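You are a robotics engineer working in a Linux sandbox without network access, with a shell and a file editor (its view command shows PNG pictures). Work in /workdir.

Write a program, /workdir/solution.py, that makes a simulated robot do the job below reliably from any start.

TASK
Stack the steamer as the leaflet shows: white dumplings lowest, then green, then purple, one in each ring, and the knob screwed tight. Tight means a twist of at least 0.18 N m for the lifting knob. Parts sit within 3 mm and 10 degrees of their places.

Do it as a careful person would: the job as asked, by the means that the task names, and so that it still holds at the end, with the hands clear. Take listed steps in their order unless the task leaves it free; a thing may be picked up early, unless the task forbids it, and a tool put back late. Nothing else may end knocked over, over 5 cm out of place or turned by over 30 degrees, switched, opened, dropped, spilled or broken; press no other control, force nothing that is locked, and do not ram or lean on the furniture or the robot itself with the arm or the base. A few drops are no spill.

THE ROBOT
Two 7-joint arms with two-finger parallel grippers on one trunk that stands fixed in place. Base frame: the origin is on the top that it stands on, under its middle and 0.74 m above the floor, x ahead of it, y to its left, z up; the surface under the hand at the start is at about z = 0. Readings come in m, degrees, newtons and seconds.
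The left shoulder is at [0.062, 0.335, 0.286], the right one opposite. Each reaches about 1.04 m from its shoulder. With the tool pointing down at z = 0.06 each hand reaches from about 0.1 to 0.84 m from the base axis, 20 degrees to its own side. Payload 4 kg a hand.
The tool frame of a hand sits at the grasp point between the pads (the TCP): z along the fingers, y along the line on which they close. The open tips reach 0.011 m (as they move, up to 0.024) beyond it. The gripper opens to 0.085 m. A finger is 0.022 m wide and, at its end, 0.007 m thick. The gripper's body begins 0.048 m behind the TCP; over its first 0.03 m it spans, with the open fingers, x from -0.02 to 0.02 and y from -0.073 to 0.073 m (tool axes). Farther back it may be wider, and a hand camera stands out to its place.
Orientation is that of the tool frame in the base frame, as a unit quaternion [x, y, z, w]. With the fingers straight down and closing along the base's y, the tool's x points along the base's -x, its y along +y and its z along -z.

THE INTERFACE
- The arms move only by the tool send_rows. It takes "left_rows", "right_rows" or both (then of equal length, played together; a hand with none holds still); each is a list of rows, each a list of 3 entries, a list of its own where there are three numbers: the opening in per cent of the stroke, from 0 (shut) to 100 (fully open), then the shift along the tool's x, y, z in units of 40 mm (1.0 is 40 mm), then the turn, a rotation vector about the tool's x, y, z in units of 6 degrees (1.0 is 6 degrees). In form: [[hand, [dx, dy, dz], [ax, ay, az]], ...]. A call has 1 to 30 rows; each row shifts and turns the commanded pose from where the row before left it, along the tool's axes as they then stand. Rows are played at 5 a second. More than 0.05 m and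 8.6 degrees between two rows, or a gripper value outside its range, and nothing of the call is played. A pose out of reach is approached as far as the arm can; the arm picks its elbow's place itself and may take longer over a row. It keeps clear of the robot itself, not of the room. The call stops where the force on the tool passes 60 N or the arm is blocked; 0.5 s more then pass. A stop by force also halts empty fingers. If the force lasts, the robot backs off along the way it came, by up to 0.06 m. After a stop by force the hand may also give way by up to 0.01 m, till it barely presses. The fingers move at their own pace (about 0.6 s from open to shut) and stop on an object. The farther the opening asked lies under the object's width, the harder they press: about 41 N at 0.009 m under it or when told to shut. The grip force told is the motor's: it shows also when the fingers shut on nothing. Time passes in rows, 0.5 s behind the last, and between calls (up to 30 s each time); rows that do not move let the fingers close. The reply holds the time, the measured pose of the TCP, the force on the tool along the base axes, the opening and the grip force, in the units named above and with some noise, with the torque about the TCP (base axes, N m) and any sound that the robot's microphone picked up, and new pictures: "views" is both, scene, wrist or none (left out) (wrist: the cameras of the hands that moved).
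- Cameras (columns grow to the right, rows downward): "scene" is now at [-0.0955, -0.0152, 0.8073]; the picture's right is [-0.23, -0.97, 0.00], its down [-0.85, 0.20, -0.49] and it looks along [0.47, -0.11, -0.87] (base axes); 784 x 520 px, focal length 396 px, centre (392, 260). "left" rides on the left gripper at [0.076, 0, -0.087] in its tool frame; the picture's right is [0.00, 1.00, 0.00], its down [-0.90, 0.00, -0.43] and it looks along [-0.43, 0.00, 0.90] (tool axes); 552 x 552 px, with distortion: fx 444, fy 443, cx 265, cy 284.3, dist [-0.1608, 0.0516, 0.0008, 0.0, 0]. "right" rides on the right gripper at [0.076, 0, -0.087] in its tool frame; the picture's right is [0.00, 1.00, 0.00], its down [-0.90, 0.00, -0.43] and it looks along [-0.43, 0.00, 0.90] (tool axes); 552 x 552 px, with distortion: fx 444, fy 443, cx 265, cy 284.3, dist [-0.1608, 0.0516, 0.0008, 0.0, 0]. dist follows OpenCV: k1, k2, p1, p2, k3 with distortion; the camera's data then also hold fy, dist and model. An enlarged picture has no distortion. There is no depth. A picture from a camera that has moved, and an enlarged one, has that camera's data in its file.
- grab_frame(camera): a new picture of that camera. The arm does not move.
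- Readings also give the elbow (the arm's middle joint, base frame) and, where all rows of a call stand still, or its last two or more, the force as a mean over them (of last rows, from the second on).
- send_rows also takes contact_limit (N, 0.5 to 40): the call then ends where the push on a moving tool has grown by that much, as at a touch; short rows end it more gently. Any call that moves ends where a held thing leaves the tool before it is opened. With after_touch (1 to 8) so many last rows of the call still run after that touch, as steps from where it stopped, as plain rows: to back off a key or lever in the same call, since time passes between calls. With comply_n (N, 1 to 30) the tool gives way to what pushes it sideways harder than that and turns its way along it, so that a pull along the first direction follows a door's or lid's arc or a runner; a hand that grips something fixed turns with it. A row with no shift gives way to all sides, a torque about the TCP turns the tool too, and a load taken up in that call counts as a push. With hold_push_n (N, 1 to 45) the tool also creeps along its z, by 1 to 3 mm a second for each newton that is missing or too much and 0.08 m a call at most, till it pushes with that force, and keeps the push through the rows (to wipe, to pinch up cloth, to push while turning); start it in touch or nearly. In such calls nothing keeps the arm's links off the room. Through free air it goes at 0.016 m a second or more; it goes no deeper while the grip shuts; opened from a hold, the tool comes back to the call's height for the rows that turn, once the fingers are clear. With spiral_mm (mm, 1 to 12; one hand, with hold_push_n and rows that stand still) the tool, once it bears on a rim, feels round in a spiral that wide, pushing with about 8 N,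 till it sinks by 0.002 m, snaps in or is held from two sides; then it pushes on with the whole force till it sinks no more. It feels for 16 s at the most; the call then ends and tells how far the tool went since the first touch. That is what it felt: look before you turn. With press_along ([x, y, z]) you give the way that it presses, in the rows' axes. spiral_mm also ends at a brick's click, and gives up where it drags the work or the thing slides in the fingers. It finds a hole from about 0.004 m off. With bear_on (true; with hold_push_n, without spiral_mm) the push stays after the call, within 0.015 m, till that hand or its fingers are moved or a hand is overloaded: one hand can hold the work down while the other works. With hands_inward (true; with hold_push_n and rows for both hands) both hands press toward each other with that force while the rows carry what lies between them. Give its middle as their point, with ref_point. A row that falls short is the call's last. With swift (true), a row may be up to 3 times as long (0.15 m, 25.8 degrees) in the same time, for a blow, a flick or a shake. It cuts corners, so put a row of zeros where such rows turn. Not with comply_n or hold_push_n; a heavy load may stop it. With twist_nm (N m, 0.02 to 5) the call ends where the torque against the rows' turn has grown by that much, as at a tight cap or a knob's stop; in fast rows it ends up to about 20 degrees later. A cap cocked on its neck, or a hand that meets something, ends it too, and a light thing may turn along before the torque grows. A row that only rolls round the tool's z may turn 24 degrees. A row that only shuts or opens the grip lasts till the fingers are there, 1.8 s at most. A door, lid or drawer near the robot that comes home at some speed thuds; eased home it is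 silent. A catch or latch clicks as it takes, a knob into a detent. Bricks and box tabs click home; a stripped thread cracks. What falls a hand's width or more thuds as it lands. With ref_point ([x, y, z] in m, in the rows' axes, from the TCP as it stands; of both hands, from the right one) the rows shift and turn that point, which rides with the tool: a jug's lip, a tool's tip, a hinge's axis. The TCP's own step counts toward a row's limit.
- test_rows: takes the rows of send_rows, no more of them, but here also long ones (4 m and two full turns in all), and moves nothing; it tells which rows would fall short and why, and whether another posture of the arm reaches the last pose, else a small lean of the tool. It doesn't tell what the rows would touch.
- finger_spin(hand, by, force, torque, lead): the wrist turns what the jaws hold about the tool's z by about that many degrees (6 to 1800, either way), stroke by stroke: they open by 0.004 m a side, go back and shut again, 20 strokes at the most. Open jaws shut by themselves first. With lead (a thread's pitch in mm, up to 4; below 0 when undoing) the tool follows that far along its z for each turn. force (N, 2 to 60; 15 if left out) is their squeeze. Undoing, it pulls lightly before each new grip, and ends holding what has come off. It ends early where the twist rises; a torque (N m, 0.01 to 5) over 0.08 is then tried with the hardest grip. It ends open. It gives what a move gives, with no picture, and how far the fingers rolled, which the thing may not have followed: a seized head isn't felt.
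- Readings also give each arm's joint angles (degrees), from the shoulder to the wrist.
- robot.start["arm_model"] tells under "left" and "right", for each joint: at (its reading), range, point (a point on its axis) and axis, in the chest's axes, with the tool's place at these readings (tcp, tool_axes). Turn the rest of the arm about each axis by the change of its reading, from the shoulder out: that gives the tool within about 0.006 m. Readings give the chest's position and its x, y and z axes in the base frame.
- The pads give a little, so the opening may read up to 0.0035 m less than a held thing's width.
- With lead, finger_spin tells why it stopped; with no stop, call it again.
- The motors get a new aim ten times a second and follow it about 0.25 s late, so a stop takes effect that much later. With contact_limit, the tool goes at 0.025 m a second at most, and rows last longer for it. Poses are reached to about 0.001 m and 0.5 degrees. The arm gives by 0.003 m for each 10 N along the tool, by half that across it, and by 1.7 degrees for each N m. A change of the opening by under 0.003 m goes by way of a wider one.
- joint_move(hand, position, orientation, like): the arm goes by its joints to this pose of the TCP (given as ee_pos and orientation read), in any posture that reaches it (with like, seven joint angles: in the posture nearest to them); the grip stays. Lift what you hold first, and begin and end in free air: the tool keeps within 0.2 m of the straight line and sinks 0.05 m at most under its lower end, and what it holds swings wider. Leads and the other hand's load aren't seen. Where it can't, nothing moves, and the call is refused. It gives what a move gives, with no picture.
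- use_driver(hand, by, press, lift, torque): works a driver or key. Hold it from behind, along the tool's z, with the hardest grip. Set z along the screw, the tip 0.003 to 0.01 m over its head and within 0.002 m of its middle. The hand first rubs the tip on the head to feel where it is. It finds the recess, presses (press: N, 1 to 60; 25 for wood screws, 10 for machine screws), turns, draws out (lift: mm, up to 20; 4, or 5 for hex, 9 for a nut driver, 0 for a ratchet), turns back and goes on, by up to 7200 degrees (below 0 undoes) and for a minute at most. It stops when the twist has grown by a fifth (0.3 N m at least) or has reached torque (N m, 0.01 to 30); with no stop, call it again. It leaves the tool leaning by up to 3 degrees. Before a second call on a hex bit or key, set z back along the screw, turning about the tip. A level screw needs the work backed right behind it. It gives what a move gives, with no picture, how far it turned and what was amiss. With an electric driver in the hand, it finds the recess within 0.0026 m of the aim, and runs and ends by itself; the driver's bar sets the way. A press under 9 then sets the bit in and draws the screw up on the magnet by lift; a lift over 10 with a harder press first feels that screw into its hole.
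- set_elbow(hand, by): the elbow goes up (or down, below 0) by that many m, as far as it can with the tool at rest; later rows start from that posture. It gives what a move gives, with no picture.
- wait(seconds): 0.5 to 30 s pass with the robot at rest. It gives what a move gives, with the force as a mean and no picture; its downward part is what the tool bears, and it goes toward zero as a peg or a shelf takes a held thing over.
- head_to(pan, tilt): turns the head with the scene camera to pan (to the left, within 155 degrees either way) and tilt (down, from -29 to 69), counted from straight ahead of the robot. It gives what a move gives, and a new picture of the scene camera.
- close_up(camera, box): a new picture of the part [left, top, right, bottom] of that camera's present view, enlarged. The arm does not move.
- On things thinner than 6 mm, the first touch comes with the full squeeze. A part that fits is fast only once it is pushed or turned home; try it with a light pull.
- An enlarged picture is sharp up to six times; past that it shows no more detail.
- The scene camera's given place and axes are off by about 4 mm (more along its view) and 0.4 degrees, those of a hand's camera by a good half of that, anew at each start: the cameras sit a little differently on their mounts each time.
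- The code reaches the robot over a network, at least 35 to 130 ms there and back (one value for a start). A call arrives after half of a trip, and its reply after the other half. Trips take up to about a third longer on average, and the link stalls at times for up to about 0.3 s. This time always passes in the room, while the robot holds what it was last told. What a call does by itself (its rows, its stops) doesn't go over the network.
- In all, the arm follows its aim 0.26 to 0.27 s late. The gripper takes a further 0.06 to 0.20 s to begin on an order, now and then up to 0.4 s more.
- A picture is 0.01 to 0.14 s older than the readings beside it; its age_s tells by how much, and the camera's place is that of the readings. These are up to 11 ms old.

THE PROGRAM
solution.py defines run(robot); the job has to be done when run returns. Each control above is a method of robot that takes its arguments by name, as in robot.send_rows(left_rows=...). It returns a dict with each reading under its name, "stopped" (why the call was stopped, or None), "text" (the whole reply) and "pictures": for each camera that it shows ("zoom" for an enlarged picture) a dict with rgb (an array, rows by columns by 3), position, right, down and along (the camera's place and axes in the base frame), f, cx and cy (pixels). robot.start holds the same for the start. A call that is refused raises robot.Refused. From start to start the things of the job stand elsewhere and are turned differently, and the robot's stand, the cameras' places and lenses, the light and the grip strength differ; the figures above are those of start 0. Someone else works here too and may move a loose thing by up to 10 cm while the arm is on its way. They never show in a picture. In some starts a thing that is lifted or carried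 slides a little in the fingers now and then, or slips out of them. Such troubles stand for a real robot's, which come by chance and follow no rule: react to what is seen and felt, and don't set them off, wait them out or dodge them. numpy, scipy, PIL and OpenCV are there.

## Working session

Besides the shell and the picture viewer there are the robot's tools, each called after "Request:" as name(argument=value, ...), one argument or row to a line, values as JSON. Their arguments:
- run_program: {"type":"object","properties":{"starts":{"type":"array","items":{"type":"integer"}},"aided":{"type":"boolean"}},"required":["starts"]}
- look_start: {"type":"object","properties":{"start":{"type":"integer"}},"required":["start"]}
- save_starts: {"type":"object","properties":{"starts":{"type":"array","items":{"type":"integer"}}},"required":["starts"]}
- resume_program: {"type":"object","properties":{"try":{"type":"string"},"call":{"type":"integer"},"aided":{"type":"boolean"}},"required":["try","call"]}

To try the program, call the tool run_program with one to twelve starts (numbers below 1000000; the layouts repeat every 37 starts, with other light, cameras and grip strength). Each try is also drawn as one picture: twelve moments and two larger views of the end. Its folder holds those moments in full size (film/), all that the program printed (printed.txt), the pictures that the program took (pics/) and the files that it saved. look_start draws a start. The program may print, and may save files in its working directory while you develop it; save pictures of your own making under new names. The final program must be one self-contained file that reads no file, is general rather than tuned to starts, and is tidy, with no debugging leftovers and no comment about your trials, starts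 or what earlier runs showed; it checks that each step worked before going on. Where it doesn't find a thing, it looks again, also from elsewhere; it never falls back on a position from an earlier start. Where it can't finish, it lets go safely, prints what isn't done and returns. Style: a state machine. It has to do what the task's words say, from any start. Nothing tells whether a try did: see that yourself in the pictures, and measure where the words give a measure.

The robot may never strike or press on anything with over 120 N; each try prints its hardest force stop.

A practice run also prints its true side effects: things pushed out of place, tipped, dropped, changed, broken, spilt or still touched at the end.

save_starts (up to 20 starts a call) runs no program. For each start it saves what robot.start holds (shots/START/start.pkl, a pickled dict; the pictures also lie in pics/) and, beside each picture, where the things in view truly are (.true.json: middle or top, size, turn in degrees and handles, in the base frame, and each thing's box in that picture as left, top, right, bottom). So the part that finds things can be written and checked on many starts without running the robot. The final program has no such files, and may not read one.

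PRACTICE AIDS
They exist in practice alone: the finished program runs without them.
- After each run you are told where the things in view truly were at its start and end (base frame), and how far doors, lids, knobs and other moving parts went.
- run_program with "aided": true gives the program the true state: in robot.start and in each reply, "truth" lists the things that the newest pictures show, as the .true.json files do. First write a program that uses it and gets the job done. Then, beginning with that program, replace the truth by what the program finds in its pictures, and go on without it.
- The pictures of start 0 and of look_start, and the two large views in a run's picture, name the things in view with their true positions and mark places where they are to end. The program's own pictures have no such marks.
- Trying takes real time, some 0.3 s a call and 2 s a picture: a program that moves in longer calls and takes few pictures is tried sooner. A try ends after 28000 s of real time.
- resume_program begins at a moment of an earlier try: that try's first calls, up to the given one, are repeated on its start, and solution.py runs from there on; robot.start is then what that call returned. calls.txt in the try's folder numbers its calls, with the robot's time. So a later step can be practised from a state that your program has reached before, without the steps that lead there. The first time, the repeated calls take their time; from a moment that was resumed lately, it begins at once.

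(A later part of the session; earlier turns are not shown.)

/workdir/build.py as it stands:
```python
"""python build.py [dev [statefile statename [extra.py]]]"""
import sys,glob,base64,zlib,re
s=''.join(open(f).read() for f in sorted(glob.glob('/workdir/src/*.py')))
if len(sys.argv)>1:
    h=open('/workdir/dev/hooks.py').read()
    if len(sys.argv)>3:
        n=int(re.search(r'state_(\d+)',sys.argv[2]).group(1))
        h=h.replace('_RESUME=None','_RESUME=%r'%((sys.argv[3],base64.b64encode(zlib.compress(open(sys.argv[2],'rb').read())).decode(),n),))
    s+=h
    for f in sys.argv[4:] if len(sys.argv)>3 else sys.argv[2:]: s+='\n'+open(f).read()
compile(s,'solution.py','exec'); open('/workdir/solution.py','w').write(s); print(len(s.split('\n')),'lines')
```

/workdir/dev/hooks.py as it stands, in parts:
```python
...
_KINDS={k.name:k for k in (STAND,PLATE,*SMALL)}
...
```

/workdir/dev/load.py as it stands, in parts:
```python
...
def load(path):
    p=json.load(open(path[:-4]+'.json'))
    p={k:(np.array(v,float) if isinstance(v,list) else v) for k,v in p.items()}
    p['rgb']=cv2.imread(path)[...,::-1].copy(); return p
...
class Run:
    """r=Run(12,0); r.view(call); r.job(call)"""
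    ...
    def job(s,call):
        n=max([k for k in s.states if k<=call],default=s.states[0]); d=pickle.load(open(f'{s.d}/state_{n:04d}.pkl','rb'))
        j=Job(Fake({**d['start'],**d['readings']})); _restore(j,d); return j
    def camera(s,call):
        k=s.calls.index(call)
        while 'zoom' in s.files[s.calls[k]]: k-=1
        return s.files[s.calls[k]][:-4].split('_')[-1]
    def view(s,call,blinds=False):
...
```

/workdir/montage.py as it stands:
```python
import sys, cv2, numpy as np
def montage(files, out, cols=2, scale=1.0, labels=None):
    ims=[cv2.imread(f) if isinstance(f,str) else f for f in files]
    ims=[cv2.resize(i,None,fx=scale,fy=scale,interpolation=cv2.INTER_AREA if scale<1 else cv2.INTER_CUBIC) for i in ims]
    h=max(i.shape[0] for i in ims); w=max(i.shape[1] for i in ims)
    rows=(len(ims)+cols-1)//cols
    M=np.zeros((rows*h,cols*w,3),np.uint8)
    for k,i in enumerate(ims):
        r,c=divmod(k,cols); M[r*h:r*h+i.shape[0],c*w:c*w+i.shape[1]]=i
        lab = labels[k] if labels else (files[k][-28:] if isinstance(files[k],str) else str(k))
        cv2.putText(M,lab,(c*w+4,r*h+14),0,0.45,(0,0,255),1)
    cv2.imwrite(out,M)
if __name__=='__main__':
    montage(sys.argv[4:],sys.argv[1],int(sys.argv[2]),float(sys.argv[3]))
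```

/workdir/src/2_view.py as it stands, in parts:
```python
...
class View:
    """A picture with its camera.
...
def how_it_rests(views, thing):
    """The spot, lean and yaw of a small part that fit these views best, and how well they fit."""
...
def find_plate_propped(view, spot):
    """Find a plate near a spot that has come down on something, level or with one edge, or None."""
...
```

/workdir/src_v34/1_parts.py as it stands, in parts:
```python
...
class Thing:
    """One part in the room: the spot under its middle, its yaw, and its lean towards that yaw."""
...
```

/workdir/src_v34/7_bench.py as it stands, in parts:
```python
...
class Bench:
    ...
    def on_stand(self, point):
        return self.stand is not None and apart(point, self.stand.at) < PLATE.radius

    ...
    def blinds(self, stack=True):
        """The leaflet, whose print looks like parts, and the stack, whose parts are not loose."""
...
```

```bash
cd /workdir && cat > tmp/t6.py <<'E'
exec(open('/workdir/dev/load.py').read())
import re
n=int(sys.argv[1])
for d in sorted(glob.glob(f'runs/{n:03d}_start*')):
    s=int(d.split('start')[1]); 
    if not os.path.exists(d+'/pics.pkl'): continue
    r=Run(n,s)
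    for l in open(d+'/printed.txt'):
        m=re.match(r'\s+rests (\d+) (\d) (.*?) \(array\(\[(.*?)\]\), (\S+?), (.*?), np.float\d+\((.*?)\)\)(.*)',l)
        if not m: continue
        N,k,name=int(m[1]),int(m[2]),m[3]; at=np.array([float(x) for x in m[4].split(',')])
        if name!='sleeve' and len(sys.argv)<3: continue
        calls=[c for c in r.calls if c<=N][-k:]
        j=r.job(N-1); on=j.bench.on_stand(at)
        views=[]
        for c in calls:
            v=r.view(c); views.append(View(v.picture,j.body.mounts[r.camera(c)],v.tint,v.robot,j.bench.blinds(stack=not on)))
        res=how_it_rests(views,Thing(_KINDS[name],at))
        print(s,N,name,'old',m[5],m[6][-6:],m[7][:4],'| new',res[1],res[2],'%.2f'%res[3],'d',((res[0]-at)*1000).round(1),m[8][:70],flush=True)
E
(python tmp/t6.py 34 > tmp/o34.txt 2>&1 &) ; time python tmp/t6.py 33; sleep 20; cat tmp/o34.txt
```

```text
20 636 sleeve old 0 0.0 0.98 | new 0 0.0 0.98 d [-0.  0.  0.]  ('spacer s', [0.348, 0.355, 0.02], 17.0, 0)
20 670 sleeve old 0 0.0 0.97 | new 0 0.0 0.98 d [0. 0. 0.]  ('spacer s', [0.349, 0.328, 0.02], 4.0, 0)
21 720 sleeve old 90 (37.5) 0.82 | new 90 37.5 0.83 d [-0.   0.1  0. ]  ('white du', [0.283, -0.024, 0.046], 32.0, 0)
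21 760 sleeve old 90 150.0) 0.87 | new 90 150.0 0.87 d [0. 0. 0.]  ('white du', [0.283, -0.024, 0.046], 32.0, 0)
21 800 sleeve old 0 0.0 1.01 | new 0 0.0 1.02 d [-0. -0.  0.]  ('white du', [0.375, -0.017, 0.046], 5.0, 0)
22 589 sleeve old 90 (82.5) 0.88 | new 90 82.5 0.89 d [0. 0. 0.]  ('spacer s', [0.336, 0.427, 0.014], -9.0, 90)
22 625 sleeve old 90 (97.5) 0.82 | new 90 97.5 0.82 d [-0.  0.  0.]  ('spacer s', [0.406, 0.401, 0.014], -175.0, 90)
22 656 sleeve old 0 0.0 0.99 | new 0 0.0 1.00 d [ 0. -0.  0.]  ('spacer s', [0.269, 0.081, 0.016], 83.0, 0)
23 574 sleeve old 90 (75.0) 0.79 | new 90 75.0 0.80 d [ 0. -0.  0.]  ('spacer s', [0.319, 0.24, 0.01], 164.0, 90)
23 597 sleeve old 90 (75.0) 0.80 | new 90 75.0 0.81 d [0. 0. 0.]  ('spacer s', [0.319, 0.24, 0.01], 164.0, 90)
23 613 sleeve old 90 (75.0) 0.81 | new 90 75.0 0.82 d [0. 0. 0.]  ('spacer s', [0.319, 0.24, 0.01], 164.0, 90)
23 650 sleeve old 0 0.0 0.51 | new 0 0.0 1.03 d [-1.3  3.2  0. ]  ('spacer s', [0.308, -0.037, 0.02], 8.0, 0)
23 681 sleeve old 0 0.0 0.60 | new 0 0.0 1.03 d [ 2.1  1.6 -0. ]  ('spacer s', [0.308, -0.037, 0.02], 8.0, 0)
24 593 sleeve old 90 (82.5) 0.86 | new 90 82.5 0.86 d [-0. -0.  0.]  ('spacer s', [0.48, -0.091, 0.01], 176.0, 90)
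24 636 sleeve old 0 0.0 0.97 | new 0 0.0 0.98 d [ 0. -0.  0.]  ('spacer s', [0.349, 0.06, 0.02], -39.0, 180)
74 489 sleeve old 90 112.5) 0.72 | new 90 112.5 0.73 d [ 0.1 -0.   0. ]  ('spacer s', [0.38, -0.012, 0.01], 22.0, 90)
74 528 sleeve old 90 (30.0) 0.87 | new 90 30.0 0.88 d [-0.  0.  0.]  ('spacer s', [0.187, -0.046, 0.01], -60.0, 90)
74 567 sleeve old 0 0.0 0.98 | new 0 0.0 0.99 d [0. 0. 0.]  ('spacer s', [0.31, 0.056, 0.02], -83.0, 180)
74 769 sleeve old 90 (15.0) 0.82 | new 90 15.0 0.83 d [-0.  0.  0.]  ('spacer s', [0.506, 0.068, 0.014], 101.0, 90)
74 809 sleeve old 0 0.0 0.98 | new 0 0.0 0.98 d [0. 0. 0.]  ('spacer s', [0.335, 0.068, 0.02], 98.0, 180)
77 906 sleeve old 0 0.0 0.93 | new 0 0.0 0.94 d [-0.1  0.   0. ]  ('spacer s', [0.2, -0.154, 0.016], -20.0, 0)
77 938 sleeve old 0 0.0 0.93 | new 0 0.0 0.93 d [-0. -0.  0.]  ('spacer s', [0.198, -0.152, 0.016], -30.0, 0)
79 516 sleeve old 0 0.0 1.00 | new 0 0.0 1.01 d [-0.  0.  0.]  ('spacer s', [0.143, 0.346, 0.016], 105.0, 0)
80 611 sleeve old 0 0.0 0.94 | new 0 0.0 0.94 d [ 0. -0.  0.]  ('white du', [0.3, 0.196, 0.046], 149.0, 0)
116 417 sleeve old 90 (60.0) 0.73 | new 90 60.0 0.73 d [ 0. -0.  0.]  ('spacer s', [0.223, 0.279, 0.019], -11.0, 108)
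116 458 sleeve old 0 0.0 0.94 | new 0 0.0 0.99 d [-0.2  0.4  0. ]  ('spacer s', [0.271, 0.059, 0.016], -27.0, 0)
116 624 sleeve old 0 0.0 1.01 | new 0 0.0 1.01 d [-0.1 -0.   0. ]  ('spacer s', [0.143, 0.346, 0.016], 105.0, 0)
116 666 sleeve old 90 (37.5) 0.91 | new 90 37.5 0.91 d [ 0. -0.  0.]  ('spacer s', [0.361, 0.31, 0.014], -50.0, 90)
116 703 sleeve old 0 0.0 0.98 | new 0 0.0 0.99 d [-0. -0.  0.]  ('spacer s', [0.27, 0.074, 0.016], 36.0, 180)
57 647 sleeve old 0 0.0 0.97 | new 0 0.0 0.97 d [-0.  0.  0.]  ('white du', [0.313, 0.149, 0.046], 75.0, 0)
57 705 sleeve old 90 (52.5) 0.90 | new 90 52.5 0.90 d [0. 0. 0.]  ('white du', [0.36, 0.195, 0.046], 28.0, 0)
57 739 sleeve old 0 0.0 0.55 | new 0 0.0 1.02 d [-1.2 -0.3  0. ]  ('white du', [0.359, 0.102, 0.046], -47.0, 0)
57 761 sleeve old 0 0.0 0.53 | new 0 0.0 1.03 d [-0.7  3.5  0. ]  ('spacer s', [0.37, -0.036, 0.02], -172.0, 180)
57 781 sleeve old 0 0.0 0.56 | new 0 0.0 1.02 d [-0.5  1.3  0. ]  ('white du', [0.359, 0.102, 0.046], -47.0, 0)
57 810 sleeve old 0 0.0 0.50 | new 0 0.0 1.02 d [0.8 1.4 0. ]  ('white du', [0.359, 0.102, 0.046], -47.0, 0)
57 849 sleeve old 0 0.0 0.50 | new 0 0.0 1.02 d [0.8 1.5 0. ]  ('white du', [0.359, 0.102, 0.046], -47.0, 0)
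61 430 sleeve old 0 0.0 0.98 | new 0 0.0 0.99 d [ 0. -0.  0.]  ('spacer s', [0.143, 0.075, 0.016], 28.0, 0)
63 587 sleeve old 0 0.0 0.99 | new 0 0.0 0.99 d [-0. -0.  0.]  ('white du', [0.348, -0.019, 0.046], -113.0, 0)
78 683 sleeve old 0 0.0 0.97 | new 0 0.0 0.97 d [-0.  0.  0.]  ('spacer s', [0.482, 0.097, 0.016], -22.0, 0)
81 562 sleeve old 90 (90.0) 0.87 | new 90 90.0 0.87 d [ 0. -0.  0.]  ('spacer s', [0.321, 0.138, 0.014], 177.0, 90)
81 599 sleeve old 0 0.0 1.00 | new 0 0.0 1.01 d [ 0. -0.  0.]  ('spacer s', [0.17, 0.082, 0.016], -113.0, 0)
83 694 sleeve old 90 105.0) 0.88 | new 90 105.0 0.88 d [-0. -0.  0.]  ('spacer s', [0.38, 0.491, 0.014], 17.0, 90)
83 728 sleeve old 0 0.0 0.65 | new 0 0.0 1.02 d [-1.1  1.  -0. ]  ('spacer s', [0.31, -0.037, 0.02], -112.0, 0)
85 656 sleeve old 90 (82.5) 0.54 | new 90 82.5 0.55 d [-0.1  0.   0. ]  ('spacer s', [0.352, -0.08, 0.02], -176.0, 119)
85 669 sleeve old 90 (82.5) 0.54 | new 90 82.5 0.55 d [-0.1  0.   0. ]  ('spacer s', [0.352, -0.08, 0.02], -176.0, 119)
85 688 sleeve old 90 (82.5) 0.53 | new 90 82.5 0.54 d [0.1 0.1 0. ]  ('spacer s', [0.352, -0.08, 0.02], -176.0, 119)
85 711 sleeve old 90 (82.5) 0.53 | new 90 82.5 0.53 d [-0.1 -0.   0. ]  ('spacer s', [0.352, -0.08, 0.02], -176.0, 119)
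85 730 sleeve old 90 (82.5) 0.53 | new 90 82.5 0.53 d [ 0. -0.  0.]  ('spacer s', [0.352, -0.08, 0.02], -176.0, 119)
85 753 sleeve old 90 (82.5) 0.53 | new 90 82.5 0.53 d [-0. -0. -0.]  ('spacer s', [0.352, -0.08, 0.02], -176.0, 119)
real	0m9.149s
user	0m8.426s
sys	0m0.292s
```

```bash
cd /workdir && grep -n "" runs/034_start59/printed.txt | sed -n '/DROP.*plate/,$p' | head -90 | cut -c1-220; cat > tmp/t7.py <<'E'
exec(open('/workdir/dev/load.py').read())
r=Run(34,59)
for c in (526,551):
    v=r.view(c); j=r.job(c)
    for spot in (np.array([0.421,0.109,0.0]),np.array([0.43,0.12,0.004])):
        t=time.time(); f=find_plate_propped(v,spot); print(c,spot,f and (f.at,f.lean,len(f.dots)),time.time()-t)
E
python tmp/t7.py
```

```text
20:DROP 49 plate [   0.414     0.096     0.2382 -117.5548   50.3972]
21:    RAISED Slipped()
22:[  71.5] #50 recover
23:[  74.1] #52 inspect
24:[  76.2] #55 measure_rod
25:    stand [ 0.3577 -0.0165  0.    ] 3.4 [('steamer ', [0.358, -0.017, 0.093], -87.0, 0)]
26:[  78.6] #61 choose
27:    pick left plate [0.4102 0.0884 0.    ] grip [-105.5117   50.    ] cost 3.0    cpu 0.1
28:[  78.6] #61 approach
29:    sight 64 False [0.4102 0.0884 0.    ] d [0. 0.] ('steaming', [0.421, 0.109, 0.023], -57.0, 0)
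30:[  82.1] #64 choose
31:    pick left plate [0.4654 0.3626 0.004 ] grip [77.1403 50.    ] cost 6.0 rest   cpu 0.6
32:[  82.1] #64 approach
33:    sight 71 True [0.4653 0.3623 0.004 ] d [-0.1049 -0.2797] ('steaming', [0.466, 0.362, 0.013], -70.0, 0)
34:[  99.8] #71 grasp
35:    sight 73 True [0.4656 0.3621 0.004 ] d [ 0.3725 -0.2099] ('steaming', [0.466, 0.362, 0.013], -70.0, 0)
36:   c 78 send_rows left [0.4641, 0.3543, 0.0317] F [-0.4, -0.4, 0.0] M [0.01, 0.01, 0.02] op 0.0311 0.1  {} 
37:[ 109.7] #79 carry
38:[ 115.6] #82 thread_on
39:    held 83 True [-0.23   -0.4627  0.3305] tilt 0.0 turn -0.2
40:   c 88 send_rows left [0.3538, -0.0237, 0.0844] F [-0.4, -0.2, -1.8] M [-0.03, 0.03, 0.0] op 0.0219 26.4  {} 
41:   c 89 send_rows left [0.3532, -0.0245, 0.0615] F [1.7, 0.6, -2.0] M [-0.02, 0.0, 0.01] op 0.0219 26.1  {} 
42:   c 90 send_rows left [0.3533, -0.0245, 0.056] F [-0.5, 0.0, -0.1] M [0.02, -0.02, -0.01] op 0.0219 25.8 stopped in row 9 (left hand): TOUCH {} 
43:    felt -0.1 off [-0.7924 -0.7887]
44:[ 132.6] #92 inspect
45:    stacked 1 stand [ 0.357  -0.0175  0.    ] 3.4 offs [] loose on it []
46:[ 134.6] #95 choose
47:[ 134.6] #95 calibrate
48:    mounts [-0.0021 -0.0007 -0.002  -0.0031  0.0009  0.0025] [ 0.      0.0008  0.0038 -0.0011 -0.0002 -0.0014]
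49:[ 169.6] #112 inspect
50:    stacked 1 stand [ 0.3574 -0.0172  0.    ] 3.3 offs [] loose on it []
51:[ 171.9] #115 choose
52:    pick right white dumpling [ 0.3831 -0.1504  0.004 ] grip [ 75. -16.] cost 1.5    cpu 0.4
53:[ 171.9] #115 approach
54:    sight 118 True [ 0.3837 -0.1522  0.004 ] d [ 0.5569 -1.8331] ('white du', [0.384, -0.152, 0.019], -82.0, 0)
55:[ 177.9] #118 grasp
56:    sight 120 True [ 0.384  -0.1513  0.004 ] d [0.3051 0.9585] ('white du', [0.384, -0.152, 0.019], -82.0, 0)
57:   c 124 send_rows right [0.385, -0.1477, 0.0345] F [-0.3, 0.0, -0.2] M [-0.04, 0.01, -0.02] op 0.0541 0.1  {} 
58:[ 186.5] #125 carry
59:[ 192.9] #128 set_in_ring
60:   c 131 send_rows right [0.4066, -0.0148, 0.0664] F [-1.0, -0.2, -1.2] M [0.02, 0.01, 0.02] op 0.0387 12.1  {} 
61:   c 132 send_rows right [0.4067, -0.0135, 0.0606] F [0.3, -0.5, 0.8] M [-0.01, 0.06, 0.01] op 0.0387 11.6 stopped in row 7 (right hand): TOUCH {} 
62:    felt 0.0 off [-0.1992  0.3918]
63:[ 200.2] #134 inspect
64:    stacked 2 stand [ 0.3572 -0.0165  0.    ] 3.7 offs [1.1] loose on it []
65:[ 212.8] #141 choose
66:    pick right white dumpling [ 0.5049 -0.2952  0.004 ] grip [  0. -16.] cost 1.1 rest   cpu 0.3
67:[ 212.8] #141 approach
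68:    sight 148 True [ 0.5046 -0.295   0.004 ] d [-0.2928  0.2749] ('white du', [0.505, -0.295, 0.019], 124.0, 0)
69:[ 224.5] #148 grasp
70:    sight 150 True [ 0.5051 -0.2949  0.004 ] d [0.4596 0.0557] ('white du', [0.505, -0.295, 0.019], 124.0, 0)
71:   c 152 send_rows right [0.5092, -0.2943, 0.0351] F [-0.1, -0.2, -0.4] M [0.03, -0.03, -0.06] op 0.0539 0.0  {} 
72:[ 231.3] #153 carry
73:[ 238.3] #156 set_in_ring
74:   c 159 send_rows right [0.3604, -0.067, 0.0657] F [-0.6, -0.3, -1.3] M [0.0, 0.01, 0.03] op 0.0391 15.0  {} 
75:   c 160 send_rows right [0.3598, -0.0657, 0.0613] F [0.1, 0.4, 0.3] M [0.02, -0.01, 0.01] op 0.0391 14.9 stopped in row 6 (right hand): TOUCH {} 
76:    felt -0.1 off [-0.3208  1.26  ]
77:[ 245.5] #162 inspect
78:    stacked 3 stand [ 0.3577 -0.0165  0.    ] 3.8 offs [1.1, 1.4] loose on it []
79:[ 258.4] #169 choose
80:    pick right white dumpling [ 0.5812 -0.2987  0.    ] grip [-45. -16.] cost 1.3 rest   cpu 0.3
81:[ 258.4] #169 approach
82:    sight 176 True [ 0.5807 -0.2984  0.    ] d [-0.5606  0.2982] ('white du', [0.582, -0.299, 0.015], -96.0, 0)
83:[ 270.4] #176 grasp
84:    sight 178 True [ 0.5815 -0.2986  0.    ] d [ 0.8193 -0.1812] ('white du', [0.582, -0.299, 0.015], -96.0, 0)
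85:   c 180 send_rows right [0.5846, -0.3014, 0.0316] F [0.1, -0.3, -0.8] M [-0.01, -0.01, -0.02] op 0.0543 0.0  {} 
86:[ 277.1] #181 carry
87:[ 285.4] #184 set_in_ring
88:   c 190 send_rows right [0.3532, 0.033, 0.0665] F [-0.1, 0.4, -0.5] M [0.01, -0.01, 0.03] op 0.0382 11.3  {} 
89:   c 191 send_rows right [0.3535, 0.0324, 0.0623] F [-0.1, 0.4, 0.3] M [-0.03, -0.01, -0.01] op 0.0382 11.7 stopped in row 7 (right hand): TOUCH {} 
90:    felt 0.8 off [-0.2801 -1.0978]
91:[ 295.2] #193 inspect
92:    stacked 4 stand [ 0.3572 -0.0168  0.    ] 3.7 offs [1.1, 1.4, 0.1] loose on it []
93:[ 307.6] #200 choose
94:    pick right white dumpling [ 0.4122 -0.4225  0.    ] grip [ 60. -16.] cost 1.3 rest   cpu 0.3
95:[ 307.6] #200 approach
96:    sight 207 True [ 0.4126 -0.4216  0.    ] d [0.3636 0.9155] ('white du', [0.413, -0.422, 0.015], -93.0, 0)
97:[ 319.8] #207 grasp
98:    sight 209 True [ 0.4134 -0.4219  0.    ] d [ 0.8438 -0.2875] ('white du', [0.413, -0.422, 0.015], -93.0, 0)
99:   c 211 send_rows right [0.415, -0.42, 0.0288] F [0.2, -0.4, 0.2] M [-0.03, -0.01, -0.01] op 0.0541 0.0  {} 
100:[ 326.5] #212 carry
101:DROP 215 white dumpling [  0.3909  -0.3326   0.2416  87.1682 -16.2657]
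102:    RAISED Slipped()
103:[ 332.2] #216 recover
104:[ 334.8] #218 inspect
105:    stacked 4 stand [ 0.3572 -0.0167  0.    ] 3.6 offs [0.9, 1.2, 0.1] loose on it []
106:[ 337.8] #221 choose
107:[ 337.8] #221 examine
108:[ 341.6] #224 choose
109:[ 341.6] #224 examine
526 [0.421 0.109 0.   ] (array([0.4214, 0.1096, 0.0141]), np.float64(0.19548324659434202), 60) 0.6788873672485352
526 [0.43  0.12  0.004] (array([0.4214, 0.1096, 0.0141]), np.float64(0.2295300788787395), 60) 0.6334354877471924
551 [0.421 0.109 0.   ] (array([0.4211, 0.1097, 0.0137]), np.float64(0.258521332260763), 71) 0.6889643669128418
551 [0.43  0.12  0.004] (array([0.4211, 0.1097, 0.0137]), np.float64(0.2728182913523441), 71) 0.6622436046600342
```

```bash
cd /workdir && cp -r src src_v36 && python build.py dev tmp/x_drop.py && python -c "import ast;ast.parse(open('solution.py').read())" && tail -25 solution.py | cut -c1-150
```

```text
2731 lines
    _pk.dump(_PICS,open('pics.pkl','wb'))
    j=_JOB[0]; print(' '*2600); print('END stacked',len(j.bench.stacked),'clock',j.body.readings.get('clock'))

_carry=Job.carry; _send=Hand.send; _ARM=[None]; _DONE=set(); _RNG=[None]
_P={'plate':0.55,'sleeve':0.4,'knob':0.7}
def _tcarry(self):
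    if _RNG[0] is None: _RNG[0]=np.random.default_rng(int(self.body.robot.start['pictures']['scene']['rgb'].sum()))
    key=len(self.bench.stacked)
    if key not in _DONE:
        _DONE.add(key)
        if _RNG[0].random()<_P.get(self.hold.kind.name,0.14): _ARM[0]=[_RNG[0].uniform(0.05,0.3),self.hold.kind]
    try: return _carry(self)
    finally: _ARM[0]=None
Job.carry=_tcarry
def _tsend(self,rows,**o):
    if _ARM[0]:
        for k,r in enumerate(rows):
            _ARM[0][0]-=0.04*np.linalg.norm(r[1])
            if _ARM[0][0]<0:
                kind=_ARM[0][1]; _ARM[0]=None
                rows=rows[:k]+[[100*kind.gap/STROKE,*x[1:]] for x in (rows[k:]+self.still_rows(2))[:2]]
                _send(self,rows); self.aim_at(*self.frame); print('DROP',_N[0],kind.name,self.pose)
                self.grip(0.0); raise Slipped
    return _send(self,rows,**o)
Hand.send=_tsend
```

Request:
run_program(
  starts=[75,59,115,120,124,94,58,60,62,76],
  aided=true,
)

```text
start 75: the program ran to its end; ended at 1491 s after 889 calls; force stops 0; side effects: none; picture: runs/036_start75/film.png
truly, at the start (base frame, m): steamer stand middle [0.348, -0.222, 0.093], turned -91.0 degrees; steaming plate middle [0.466, 0.162, 0.013], turned -70.0 degrees; white dumpling middle [0.198, -0.277, 0.015], turned 93.0 degrees; white dumpling middle [0.623, -0.517, 0.015], turned -159.0 degrees; spacer sleeve middle [0.241, -0.202, 0.016], turned -180.0 degrees; steaming plate middle [0.466, -0.004, 0.013], turned -35.0 degrees; green dumpling middle [0.419, -0.444, 0.019], turned -44.0 degrees; green dumpling middle [0.285, -0.399, 0.019], turned 96.0 degrees; green dumpling middle [0.496, -0.445, 0.019], turned -79.0 degrees; spacer sleeve middle [0.17, -0.098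, 0.016], turned -29.0 degrees; steaming plate middle [0.3, 0.162, 0.013], turned -90.0 degrees; purple dumpling middle [0.345, -0.655, 0.015], turned 130.0 degrees; purple dumpling middle [0.353, -0.426, 0.019], turned -164.0 degrees; purple dumpling middle [0.505, -0.581, 0.015], turned 154.0 degrees; purple dumpling middle [0.489, -0.172, 0.015], turned 139.0 degrees; spacer sleeve middle [0.138, -0.192, 0.016], turned 153.0 degrees
truly, at the end (base frame, m): steamer stand middle [0.348, -0.222, 0.093], turned -91.0 degrees; steaming plate middle [0.348, -0.222, 0.036], turned 179.0 degrees; white dumpling middle [0.349, -0.268, 0.046], turned 42.0 degrees; white dumpling middle [0.302, -0.222, 0.046], turned -137.0 degrees; spacer sleeve middle [0.348, -0.222, 0.156], turned -167.0 degrees; steaming plate middle [0.348, -0.222, 0.084], turned -91.0 degrees; green dumpling middle [0.301, -0.221, 0.094], turned 163.0 degrees; green dumpling middle [0.348, -0.266, 0.094], turned 52.0 degrees; green dumpling middle [0.349, -0.175, 0.094], turned 26.0 degrees; steaming plate middle [0.348, -0.222, 0.132], turned -91.0 degrees; purple dumpling middle [0.347, -0.268, 0.142], turned -4.0 degrees; purple dumpling middle [0.302, -0.221, 0.142], turned 29.0 degrees; purple dumpling middle [0.395, -0.223, 0.142], turned 63.0 degrees; purple dumpling middle [0.35, -0.175, 0.142], turned 137.0 degrees; lifting knob middle [0.348, -0.222, 0.184], turned -28.0 degrees; rice cooker heat dial middle [0.411, 0.57, 0.222], turned to 210.0 degrees (shut 210.0, open 0.0)
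truly, parts that move: rice cooker heat dial turns from 210 (shut) to 0 (open) degrees: 210 at the start, 210 to 210 on the way, 210 at the end
                                                                                                                                                                                                                                                                                                                                                                                                                                                                                                                                                                                                                                                                                                                                                                                                                                                                                                                                                                                                                                                                                                                                                                                                                                                                                                                                                                                                                                                                                                                                                                                                                                                                                                                                                                                                                                                                                                                                                                                                                                                                                                                                                                                                                                                                                                                                               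                                                                                                                                                                                                                        
END stacked 19 clock 1490.8

start 59: the program ran to its end; ended at 1731 s after 1019 calls; force stops 0; side effects: none; picture: runs/036_start59/film.png
truly, at the start (base frame, m): steamer stand middle [0.358, -0.017, 0.093], turned -87.0 degrees; steaming plate middle [0.466, 0.362, 0.013], turned -70.0 degrees; white dumpling middle [0.384, -0.152, 0.019], turned -82.0 degrees; white dumpling middle [0.582, -0.299, 0.015], turned -96.0 degrees; white dumpling middle [0.413, -0.422, 0.015], turned -93.0 degrees; white dumpling middle [0.505, -0.295, 0.019], turned 124.0 degrees; spacer sleeve middle [0.198, -0.033, 0.016], turned -11.0 degrees; steaming plate middle [0.466, 0.196, 0.013], turned -35.0 degrees; green dumpling middle [0.304, -0.314, 0.019], turned -127.0 degrees; green dumpling middle [0.169, -0.302, 0.015], turned 58.0 degrees; green dumpling middle [0.411, -0.325, 0.019], turned -156.0 degrees; green dumpling middle [0.486, 0.056, 0.015], turned 108.0 degrees; spacer sleeve middle [0.519, -0.008, 0.016], turned 151.0 degrees; steaming plate middle [0.3, 0.362, 0.013], turned -90.0 degrees; purple dumpling middle [0.263, -0.246, 0.019], turned -91.0 degrees; purple dumpling middle [0.527, -0.416, 0.015], turned -48.0 degrees
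truly, at the end (base frame, m): steamer stand middle [0.358, -0.017, 0.093], turned -87.0 degrees; steaming plate middle [0.358, -0.017, 0.037], turned -87.0 degrees; white dumpling middle [0.312, -0.019, 0.046], turned -161.0 degrees; white dumpling middle [0.361, -0.063, 0.046], turned 47.0 degrees; spacer sleeve middle [0.358, -0.018, 0.156], turned 11.0 degrees; steaming plate middle [0.358, -0.017, 0.084], turned -87.0 degrees; green dumpling middle [0.311, -0.018, 0.094], turned 147.0 degrees; steaming plate middle [0.358, -0.017, 0.132], turned -178.0 degrees; purple dumpling middle [0.36, -0.063, 0.142], turned -179.0 degrees; purple dumpling middle [0.357, 0.03, 0.142], turned -67.0 degrees; purple dumpling middle [0.404, -0.015, 0.142], turned -40.0 degrees; purple dumpling middle [0.311, -0.018, 0.142], turned 117.0 degrees; lifting knob middle [0.358, -0.017, 0.184], turned -32.0 degrees
                                                                                                                                                                                                                                                                                                                                                                                                                                                                                                                                                                                                                                                                                                                                                                                                                                                                                                                                                                                                                                                                                                                                                                                                                                                                                                                                                                                                                                                                                                                                            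                                                                                                                                                                                                                                                                                                                                                                                                                                                                                                                                                                                                                                                                                                                                                                                                                                                                                                                                                                                                                           
END stacked 19 clock 1731.3

start 115: the program ran to its end; ended at 1522 s after 943 calls; force stops 0; side effects: none; picture: runs/036_start115/film.png
truly, at the start (base frame, m): steamer stand middle [0.353, 0.139, 0.093], turned 89.0 degrees; steaming plate middle [0.416, 0.512, 0.013], turned -70.0 degrees; white dumpling middle [0.323, -0.25, 0.015], turned -29.0 degrees; white dumpling middle [0.14, -0.083, 0.015], turned -175.0 degrees; white dumpling middle [0.415, -0.011, 0.019], turned -178.0 degrees; white dumpling middle [0.404, -0.287, 0.015], turned -125.0 degrees; spacer sleeve middle [0.094, 0.164, 0.016], turned 177.0 degrees; steaming plate middle [0.416, 0.346, 0.013], turned -35.0 degrees; green dumpling middle [0.212, 0.21, 0.015], turned 109.0 degrees;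 green dumpling middle [0.234, -0.272, 0.015], turned 93.0 degrees; green dumpling middle [0.507, -0.101, 0.015], turned 138.0 degrees; green dumpling middle [0.184, 0.126, 0.015], turned -172.0 degrees; spacer sleeve middle [0.485, 0.1, 0.016], turned -18.0 degrees; steaming plate middle [0.25, 0.512, 0.013], turned -90.0 degrees; purple dumpling middle [0.091, -0.18, 0.015], turned 74.0 degrees; purple dumpling middle [0.415, -0.174, 0.019], turned 150.0 degrees
truly, at the end (base frame, m): steamer stand middle [0.354, 0.14, 0.093], turned 89.0 degrees; steaming plate middle [0.353, 0.14, 0.084], turned -2.0 degrees; white dumpling middle [0.308, 0.142, 0.046], turned 105.0 degrees; white dumpling middle [0.356, 0.188, 0.046], turned -90.0 degrees; spacer sleeve middle [0.353, 0.14, 0.156], turned 168.0 degrees; steaming plate middle [0.354, 0.141, 0.036], turned -91.0 degrees; green dumpling middle [0.356, 0.185, 0.094], turned -68.0 degrees; green dumpling middle [0.307, 0.142, 0.094], turned -134.0 degrees; green dumpling middle [0.399, 0.139, 0.094], turned -58.0 degrees; green dumpling middle [0.352, 0.094, 0.094], turned 140.0 degrees; spacer sleeve middle [0.354, 0.14, 0.06], turned -8.0 degrees; steaming plate middle [0.353, 0.14, 0.132], turned 178.0 degrees; purple dumpling middle [0.355, 0.187, 0.142], turned 3.0 degrees; purple dumpling middle [0.307, 0.144, 0.142], turned -94.0 degrees; purple dumpling middle [0.399, 0.138, 0.142], turned -86.0 degrees; purple dumpling middle [0.351, 0.093, 0.142], turned -102.0 degrees
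                                                                                                                                                                                                                                                                                                                                                                                                                                                                                                                                                                                                                                                                                                                                                                                                                                                                                                                                                                                                                                                                                                                                                                                                                                                                                                                                                                                                                                                                                                                                                                                                                                                                                                                                                                                                                                                                                                                                                                                                                                                                                                                                                                                                                                                                                                                                                                                                                                                                                                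                                                                       
END stacked 19 clock 1522.2

start 120: the program ran to its end; ended at 1337 s after 801 calls; force stops 0; side effects: none; picture: runs/036_start120/film.png
truly, at the start (base frame, m): steamer stand middle [0.364, 0.146, 0.093], turned 8.0 degrees; steaming plate middle [0.466, 0.512, 0.013], turned -70.0 degrees; white dumpling middle [0.558, -0.229, 0.015], turned 161.0 degrees; white dumpling middle [0.411, -0.181, 0.019], turned -59.0 degrees; white dumpling middle [0.52, 0.169, 0.015], turned -5.0 degrees; white dumpling middle [0.467, -0.29, 0.015], turned 41.0 degrees; spacer sleeve middle [0.228, 0.387, 0.02], turned 73.0 degrees; steaming plate middle [0.466, 0.346, 0.013], turned -35.0 degrees; green dumpling middle [0.261, -0.172, 0.019], turned -143.0 degrees; green dumpling middle [0.201, -0.02, 0.015], turned 103.0 degrees; green dumpling middle [0.556, -0.108, 0.015], turned 66.0 degrees; green dumpling middle [0.394, -0.088, 0.019], turned -10.0 degrees; spacer sleeve middle [0.157, 0.369, 0.016], turned -32.0 degrees; steaming plate middle [0.3, 0.512, 0.013], turned -90.0 degrees; purple dumpling middle [0.494, 0.105, 0.015], turned -13.0 degrees; purple dumpling middle [0.373, -0.306, 0.015], turned -84.0 degrees
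truly, at the end (base frame, m): steamer stand middle [0.364, 0.146, 0.093], turned 8.0 degrees; steaming plate middle [0.364, 0.146, 0.132], turned 8.0 degrees; white dumpling middle [0.318, 0.139, 0.046], turned 53.0 degrees; steaming plate middle [0.364, 0.146, 0.037], turned -82.0 degrees; green dumpling middle [0.318, 0.14, 0.094], turned 110.0 degrees; steaming plate middle [0.364, 0.146, 0.084], turned -173.0 degrees; purple dumpling middle [0.37, 0.1, 0.142], turned -20.0 degrees; purple dumpling middle [0.41, 0.152, 0.142], turned -172.0 degrees; purple dumpling middle [0.319, 0.141, 0.142], turned 84.0 degrees; purple dumpling middle [0.358, 0.191, 0.142], turned 12.0 degrees; spacer sleeve middle [0.365, 0.146, 0.156], turned -46.0 degrees; lifting knob middle [0.364, 0.146, 0.184], turned 9.0 degrees
                                                                                                                                                                                                                                                                                                                                                                                                                                                                                                                                                                                                                                                                                                                                                                                                                                                                                                                                                                                                                                                                                                                                                                                                                                                                                                                                                                                                                                                                                                                                                                                                                                      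                                                                                                                                                                                                                                                                                                                                                                                                                                                                                                                                                                                                                                                                                                                                                                                                                                                                                                                                 
END stacked 19 clock 1336.5

start 124: the program ran to its end; ended at 1675 s after 954 calls; force stops 0; side effects: none; picture: runs/036_start124/film.png
truly, at the start (base frame, m): steamer stand middle [0.298, 0.149, 0.093], turned -90.0 degrees; steaming plate middle [0.416, 0.512, 0.013], turned -70.0 degrees; white dumpling middle [0.197, -0.068, 0.019], turned 69.0 degrees; white dumpling middle [0.307, -0.163, 0.019], turned -11.0 degrees; white dumpling middle [0.284, -0.069, 0.019], turned -68.0 degrees; white dumpling middle [0.419, 0.075, 0.015], turned 17.0 degrees; spacer sleeve middle [0.412, 0.218, 0.016], turned 99.0 degrees; steaming plate middle [0.416, 0.346, 0.013], turned -35.0 degrees; green dumpling middle [0.367, -0.303, 0.015], turned -134.0 degrees; green dumpling middle [0.449, -0.234, 0.015], turned -3.0 degrees; green dumpling middle [0.361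, -0.02, 0.019], turned 102.0 degrees; green dumpling middle [0.087, -0.173, 0.015], turned -163.0 degrees; spacer sleeve middle [0.283, 0.314, 0.02], turned 0.0 degrees; steaming plate middle [0.25, 0.512, 0.013], turned -90.0 degrees; purple dumpling middle [0.504, -0.203, 0.015], turned 86.0 degrees; purple dumpling middle [0.213, -0.271, 0.015], turned -44.0 degrees
truly, at the end (base frame, m): steamer stand middle [0.298, 0.149, 0.093], turned -90.0 degrees; steaming plate middle [0.298, 0.149, 0.084], turned 0.0 degrees; white dumpling middle [0.343, 0.148, 0.046], turned 68.0 degrees; white dumpling middle [0.252, 0.149, 0.046], turned -22.0 degrees; steaming plate middle [0.298, 0.149, 0.037], turned -90.0 degrees; green dumpling middle [0.344, 0.149, 0.094], turned -77.0 degrees; green dumpling middle [0.254, 0.15, 0.094], turned 146.0 degrees; steaming plate middle [0.298, 0.149, 0.132], turned 180.0 degrees; purple dumpling middle [0.253, 0.149, 0.142], turned 116.0 degrees; purple dumpling middle [0.298, 0.196, 0.142], turned -50.0 degrees; purple dumpling middle [0.298, 0.104, 0.142], turned 45.0 degrees; purple dumpling middle [0.344, 0.149, 0.142], turned -35.0 degrees; lifting knob middle [0.091, 0.225, 0.012], turned -143.0 degrees
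truly, parts that move: rice cooker heat dial turns from 210 (shut) to 0 (open) degrees: 210 at the start, 210 to 210 on the way, 210 at the end
                                                                                                                                                                                                                                                                                                                                                                                                                                                                                                                                                                                                                                                                                                                                                                                                                                                                                                                                                                                                                                                                                                                                                                                                                                                                                                                                                                                                                                                                                                                                                                                                                                                                                                                                                                                                                                                                                                                                                                                                                                                                                                                                                                                                                                                                                                                                               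                                                                                                                                                                                                                        
END stacked 17 clock 1674.6

start 94: the program ran to its end; ended at 156 s after 145 calls; force stops 0; side effects: none; picture: runs/036_start94/film.png
truly, at the start (base frame, m): steamer stand middle [0.36, 0.148, 0.093], turned -91.0 degrees; steaming plate middle [0.466, 0.512, 0.013], turned -70.0 degrees; white dumpling middle [0.165, -0.175, 0.015], turned -74.0 degrees; white dumpling middle [0.249, -0.281, 0.015], turned 16.0 degrees; white dumpling middle [0.588, -0.147, 0.015], turned 62.0 degrees; white dumpling middle [0.192, 0.019, 0.015], turned 60.0 degrees; spacer sleeve middle [0.269, 0.411, 0.02], turned 45.0 degrees; steaming plate middle [0.466, 0.346, 0.013], turned -35.0 degrees; green dumpling middle [0.481, 0.084, 0.015], turned -169.0 degrees; green dumpling middle [0.38, -0.291, 0.015], turned -59.0 degrees; green dumpling middle [0.262, -0.127, 0.019], turned 6.0 degrees; green dumpling middle [0.33, -0.09, 0.019], turned -40.0 degrees; spacer sleeve middle [0.169, 0.4, 0.016], turned -175.0 degrees; steaming plate middle [0.3, 0.512, 0.013], turned -90.0 degrees; purple dumpling middle [0.448, -0.04, 0.019], turned 21.0 degrees; purple dumpling middle [0.183, 0.141, 0.015], turned 120.0 degrees
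truly, at the end (base frame, m): steamer stand middle [0.36, 0.148, 0.093], turned -91.0 degrees; steaming plate middle [0.466, 0.512, 0.013], turned -70.0 degrees; white dumpling middle [0.165, -0.175, 0.015], turned -74.0 degrees; white dumpling middle [0.249, -0.281, 0.015], turned 16.0 degrees; white dumpling middle [0.588, -0.147, 0.015], turned 62.0 degrees; white dumpling middle [0.192, 0.019, 0.015], turned 60.0 degrees; spacer sleeve middle [0.269, 0.411, 0.02], turned 45.0 degrees; steaming plate middle [0.466, 0.346, 0.013], turned -35.0 degrees; green dumpling middle [0.481, 0.084, 0.015], turned -169.0 degrees; green dumpling middle [0.38, -0.291, 0.015], turned -59.0 degrees; green dumpling middle [0.262, -0.127, 0.019], turned 6.0 degrees; green dumpling middle [0.33, -0.09, 0.019], turned -40.0 degrees; spacer sleeve middle [0.169, 0.4, 0.016], turned -175.0 degrees; steaming plate middle [0.3, 0.512, 0.013], turned -90.0 degrees; purple dumpling middle [0.448, -0.04, 0.019], turned 21.0 degrees; purple dumpling middle [0.183, 0.141, 0.015], turned 120.0 degrees
                                                                                                                                                                                                                                                                                                                                                                                                                                                                                                                                                                                                                                                                                                                                                                                                                                                                                                                                                                                                                                                                                                                                                                                                                                                                                                                                                       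                                                                                                                                                                                                                                                                                                                                                                                                                                                                                                                                                                                                                                                                                                                                                                                                                                                                                                                                                                                                                                                                                                                                                                                                                  
END stacked 0 clock 155.6

start 58: the program ran to its end; ended at 1312 s after 777 calls; force stops 0; side effects: none; picture: runs/036_start58/film.png
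truly, at the start (base frame, m): steamer stand middle [0.329, -0.021, 0.093], turned -86.0 degrees; steaming plate middle [0.466, 0.362, 0.013], turned -70.0 degrees; white dumpling middle [0.151, -0.113, 0.015], turned 179.0 degrees; white dumpling middle [0.271, -0.412, 0.015], turned 81.0 degrees; white dumpling middle [0.418, -0.322, 0.019], turned -164.0 degrees; white dumpling middle [0.298, -0.171, 0.019], turned 45.0 degrees; spacer sleeve middle [0.173, 0.098, 0.016], turned -89.0 degrees; steaming plate middle [0.466, 0.196, 0.013], turned -35.0 degrees; green dumpling middle [0.372, -0.164, 0.019], turned 37.0 degrees; green dumpling middle [0.465, -0.221, 0.019], turned -76.0 degrees; green dumpling middle [0.51, -0.089, 0.015], turned -174.0 degrees; green dumpling middle [0.101, -0.198, 0.015], turned 168.0 degrees; spacer sleeve middle [0.215, -0.019, 0.016], turned 83.0 degrees; steaming plate middle [0.3, 0.362, 0.013], turned -90.0 degrees; purple dumpling middle [0.464, 0.054, 0.015], turned -77.0 degrees; purple dumpling middle [0.168, -0.217, 0.015], turned 27.0 degrees
truly, at the end (base frame, m): steamer stand middle [0.329, -0.021, 0.093], turned -86.0 degrees; steaming plate middle [0.329, -0.021, 0.132], turned 3.0 degrees; white dumpling middle [0.332, -0.067, 0.046], turned 28.0 degrees; white dumpling middle [0.284, -0.023, 0.046], turned 120.0 degrees; steaming plate middle [0.329, -0.02, 0.036], turned -87.0 degrees; green dumpling middle [0.284, -0.023, 0.094], turned 3.0 degrees; spacer sleeve middle [0.329, -0.021, 0.156], turned 86.0 degrees; steaming plate middle [0.329, -0.021, 0.084], turned -87.0 degrees; purple dumpling middle [0.377, -0.018, 0.142], turned -11.0 degrees; purple dumpling middle [0.332, -0.067, 0.142], turned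 -87.0 degrees; purple dumpling middle [0.326, 0.025, 0.142], turned -25.0 degrees; purple dumpling middle [0.284, -0.023, 0.142], turned 6.0 degrees; lifting knob middle [0.329, -0.021, 0.184], turned 101.0 degrees
                                                                                                                                                                                                                                                                                                                                                                                                                                                                                                                                                                                                                                                                                                                                                                                                                                                                                                                                                                                                                                                                                                                                                                                                                                                                                                                                                                                                                                                                                                                                                                                                                                                                                                                                                                                                                                                                                                                                                                                                                                                                                                                                                                                                                                                                        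                                                                                                                                                                                                                                                                                               
END stacked 19 clock 1311.5

start 60: the program ran to its end; ended at 1074 s after 695 calls; force stops 0; side effects: none; picture: runs/036_start60/film.png
truly, at the start (base frame, m): steamer stand middle [0.302, 0.146, 0.093], turned -87.0 degrees; steaming plate middle [0.416, 0.512, 0.013], turned -70.0 degrees; white dumpling middle [0.464, 0.088, 0.015], turned -130.0 degrees; white dumpling middle [0.1, -0.101, 0.015], turned 29.0 degrees; white dumpling middle [0.419, -0.089, 0.019], turned 8.0 degrees; white dumpling middle [0.41, -0.023, 0.019], turned 97.0 degrees; spacer sleeve middle [0.416, 0.199, 0.016], turned 33.0 degrees; steaming plate middle [0.416, 0.346, 0.013], turned -35.0 degrees; green dumpling middle [0.185, 0.206, 0.015], turned -92.0 degrees; green dumpling middle [0.345, -0.238, 0.015], turned 136.0 degrees; green dumpling middle [0.122, -0.224, 0.015], turned 120.0 degrees; green dumpling middle [0.222, -0.025, 0.019], turned -18.0 degrees; spacer sleeve middle [0.168, 0.08, 0.016], turned -78.0 degrees; steaming plate middle [0.25, 0.512, 0.013], turned -90.0 degrees; purple dumpling middle [0.441, -0.294, 0.015], turned 108.0 degrees; purple dumpling middle [0.275, -0.29, 0.015], turned 172.0 degrees
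truly, at the end (base frame, m): steamer stand middle [0.302, 0.147, 0.093], turned -87.0 degrees; steaming plate middle [0.302, 0.147, 0.084], turned 2.0 degrees; white dumpling middle [0.256, 0.146, 0.046], turned 55.0 degrees; white dumpling middle [0.3, 0.195, 0.046], turned 151.0 degrees; steaming plate middle [0.302, 0.147, 0.036], turned -88.0 degrees; green dumpling middle [0.258, 0.146, 0.094], turned -121.0 degrees; spacer sleeve middle [0.303, 0.147, 0.156], turned 12.0 degrees; steaming plate middle [0.302, 0.147, 0.132], turned -178.0 degrees; purple dumpling middle [0.347, 0.148, 0.142], turned 66.0 degrees; purple dumpling middle [0.304, 0.103, 0.142], turned 54.0 degrees; purple dumpling middle [0.257, 0.146, 0.142], turned 127.0 degrees; purple dumpling middle [0.301, 0.194, 0.142], turned -44.0 degrees; lifting knob middle [0.302, 0.147, 0.184], turned -15.0 degrees
                                                                                                                                                                                                                                                                                                                                                                                                                                                                                                                                                                                                                                                                                                                                                                                                                                                                                                                                                                                                                                                                                                                                                                                                                                                                                                                                                                                                                                                                                                                                                             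                                                                                                                                                                                                                                                                                                                                                                                                                                                                                                                                                                                                                                                                                                                                                                                                                                                                                                                                                                                                          
END stacked 19 clock 1073.6

start 62: the program ran to its end; ended at 1145 s after 706 calls; force stops 0; side effects: none; picture: runs/036_start62/film.png
truly, at the start (base frame, m): steamer stand middle [0.334, -0.019, 0.093], turned -86.0 degrees; steaming plate middle [0.466, 0.362, 0.013], turned -70.0 degrees; white dumpling middle [0.279, -0.409, 0.015], turned -55.0 degrees; white dumpling middle [0.267, -0.286, 0.019], turned -167.0 degrees; white dumpling middle [0.508, -0.333, 0.019], turned -162.0 degrees; white dumpling middle [0.342, -0.241, 0.019], turned -172.0 degrees; spacer sleeve middle [0.212, 0.033, 0.016], turned 0.0 degrees; steaming plate middle [0.466, 0.196, 0.013], turned -35.0 degrees; green dumpling middle [0.502, -0.05, 0.015], turned -124.0 degrees; green dumpling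 middle [0.366, -0.413, 0.015], turned 42.0 degrees; green dumpling middle [0.433, -0.431, 0.015], turned -8.0 degrees; green dumpling middle [0.276, -0.149, 0.019], turned -13.0 degrees; spacer sleeve middle [0.513, 0.012, 0.016], turned 123.0 degrees; steaming plate middle [0.3, 0.362, 0.013], turned -90.0 degrees; purple dumpling middle [0.582, -0.263, 0.015], turned 72.0 degrees; purple dumpling middle [0.083, -0.183, 0.015], turned -5.0 degrees
truly, at the end (base frame, m): steamer stand middle [0.334, -0.018, 0.093], turned -85.0 degrees; steaming plate middle [0.334, -0.018, 0.084], turned -86.0 degrees; white dumpling middle [0.289, -0.021, 0.046], turned 141.0 degrees; white dumpling middle [0.337, -0.064, 0.046], turned 140.0 degrees; steaming plate middle [0.335, -0.018, 0.036], turned -86.0 degrees; green dumpling middle [0.288, -0.021, 0.094], turned 74.0 degrees; steaming plate middle [0.335, -0.018, 0.132], turned -87.0 degrees; purple dumpling middle [0.337, -0.064, 0.142], turned 76.0 degrees; purple dumpling middle [0.333, 0.027, 0.142], turned 63.0 degrees; purple dumpling middle [0.38, -0.016, 0.142], turned 77.0 degrees; purple dumpling middle [0.289, -0.021, 0.142], turned 112.0 degrees; spacer sleeve middle [0.334, -0.019, 0.156], turned 46.0 degrees; lifting knob middle [0.334, -0.018, 0.184], turned -92.0 degrees
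                                                                                                                                                                                                                                                                                                                                                                                                                                                                                                                                                                                                                                                                                                                                                                                                                                                                                                                                                                                                                                                                                                                                                                                                                                                                                                                                                                                                                                                                                                                                                                                                                                                                                                                                                                                                                                                                                                                                                                                                                                                                                                                                                                                                                                                                                                                                                                                                                                                                                                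                                                                       
END stacked 19 clock 1144.8

start 76: the program ran to its end; ended at 213 s after 177 calls; force stops 0; side effects: none; picture: runs/036_start76/film.png
truly, at the start (base frame, m): steamer stand middle [0.296, -0.05, 0.093], turned -178.0 degrees; steaming plate middle [0.416, 0.312, 0.013], turned -70.0 degrees; white dumpling middle [0.088, 0.012, 0.015], turned 85.0 degrees; white dumpling middle [0.144, -0.297, 0.015], turned -98.0 degrees; white dumpling middle [0.566, -0.42, 0.015], turned 49.0 degrees; spacer sleeve middle [0.088, 0.091, 0.016], turned 120.0 degrees; steaming plate middle [0.416, 0.146, 0.013], turned -35.0 degrees; green dumpling middle [0.222, -0.462, 0.015], turned 28.0 degrees; green dumpling middle [0.31, -0.448, 0.015], turned -152.0 degrees; green dumpling middle [0.437, -0.462, 0.015], turned -112.0 degrees; green dumpling middle [0.209, -0.318, 0.019], turned 128.0 degrees; spacer sleeve middle [0.147, -0.051, 0.016], turned -95.0 degrees; steaming plate middle [0.25, 0.312, 0.013], turned -90.0 degrees; purple dumpling middle [0.454, -0.101, 0.015], turned -39.0 degrees; purple dumpling middle [0.134, -0.213, 0.015], turned 34.0 degrees; purple dumpling middle [0.438, -0.295, 0.019], turned 106.0 degrees
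truly, at the end (base frame, m): steamer stand middle [0.267, -0.049, 0.093], turned -179.0 degrees; steaming plate middle [0.416, 0.312, 0.013], turned -70.0 degrees; white dumpling middle [0.088, 0.012, 0.015], turned 85.0 degrees; white dumpling middle [0.144, -0.297, 0.015], turned -98.0 degrees; white dumpling middle [0.566, -0.42, 0.015], turned 49.0 degrees; white dumpling middle [0.132, -0.422, 0.015], turned -83.0 degrees; spacer sleeve middle [0.088, 0.091, 0.016], turned 120.0 degrees; steaming plate middle [0.416, 0.147, 0.013], turned -36.0 degrees; green dumpling middle [0.222, -0.462, 0.015], turned 28.0 degrees; green dumpling middle [0.31, -0.448, 0.015], turned -152.0 degrees; green dumpling middle [0.437, -0.462, 0.015], turned -112.0 degrees; green dumpling middle [0.209, -0.318, 0.019], turned 128.0 degrees; spacer sleeve middle [0.147, -0.051, 0.016], turned -95.0 degrees; steaming plate middle [0.267, -0.048, 0.037], turned 1.0 degrees; purple dumpling middle [0.454, -0.101, 0.015], turned -39.0 degrees; purple dumpling middle [0.134, -0.213, 0.015], turned 34.0 degrees
                                                                                                                                                                                                                                                                                                                                                                                                                                                                                                                                                                                                                                                                                                                                                                                                                                                                                                                                                                                                                                                                                                                                                                                                                                                                                                                                        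                                                                                                                                                                                                                                                                                                                                                                                                                                                                                                                                                                                                                                                                                                                                                                                                                                                                                                                                                                                                                                                                                                                                                                                                                                 
END stacked 1 clock 212.5
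```

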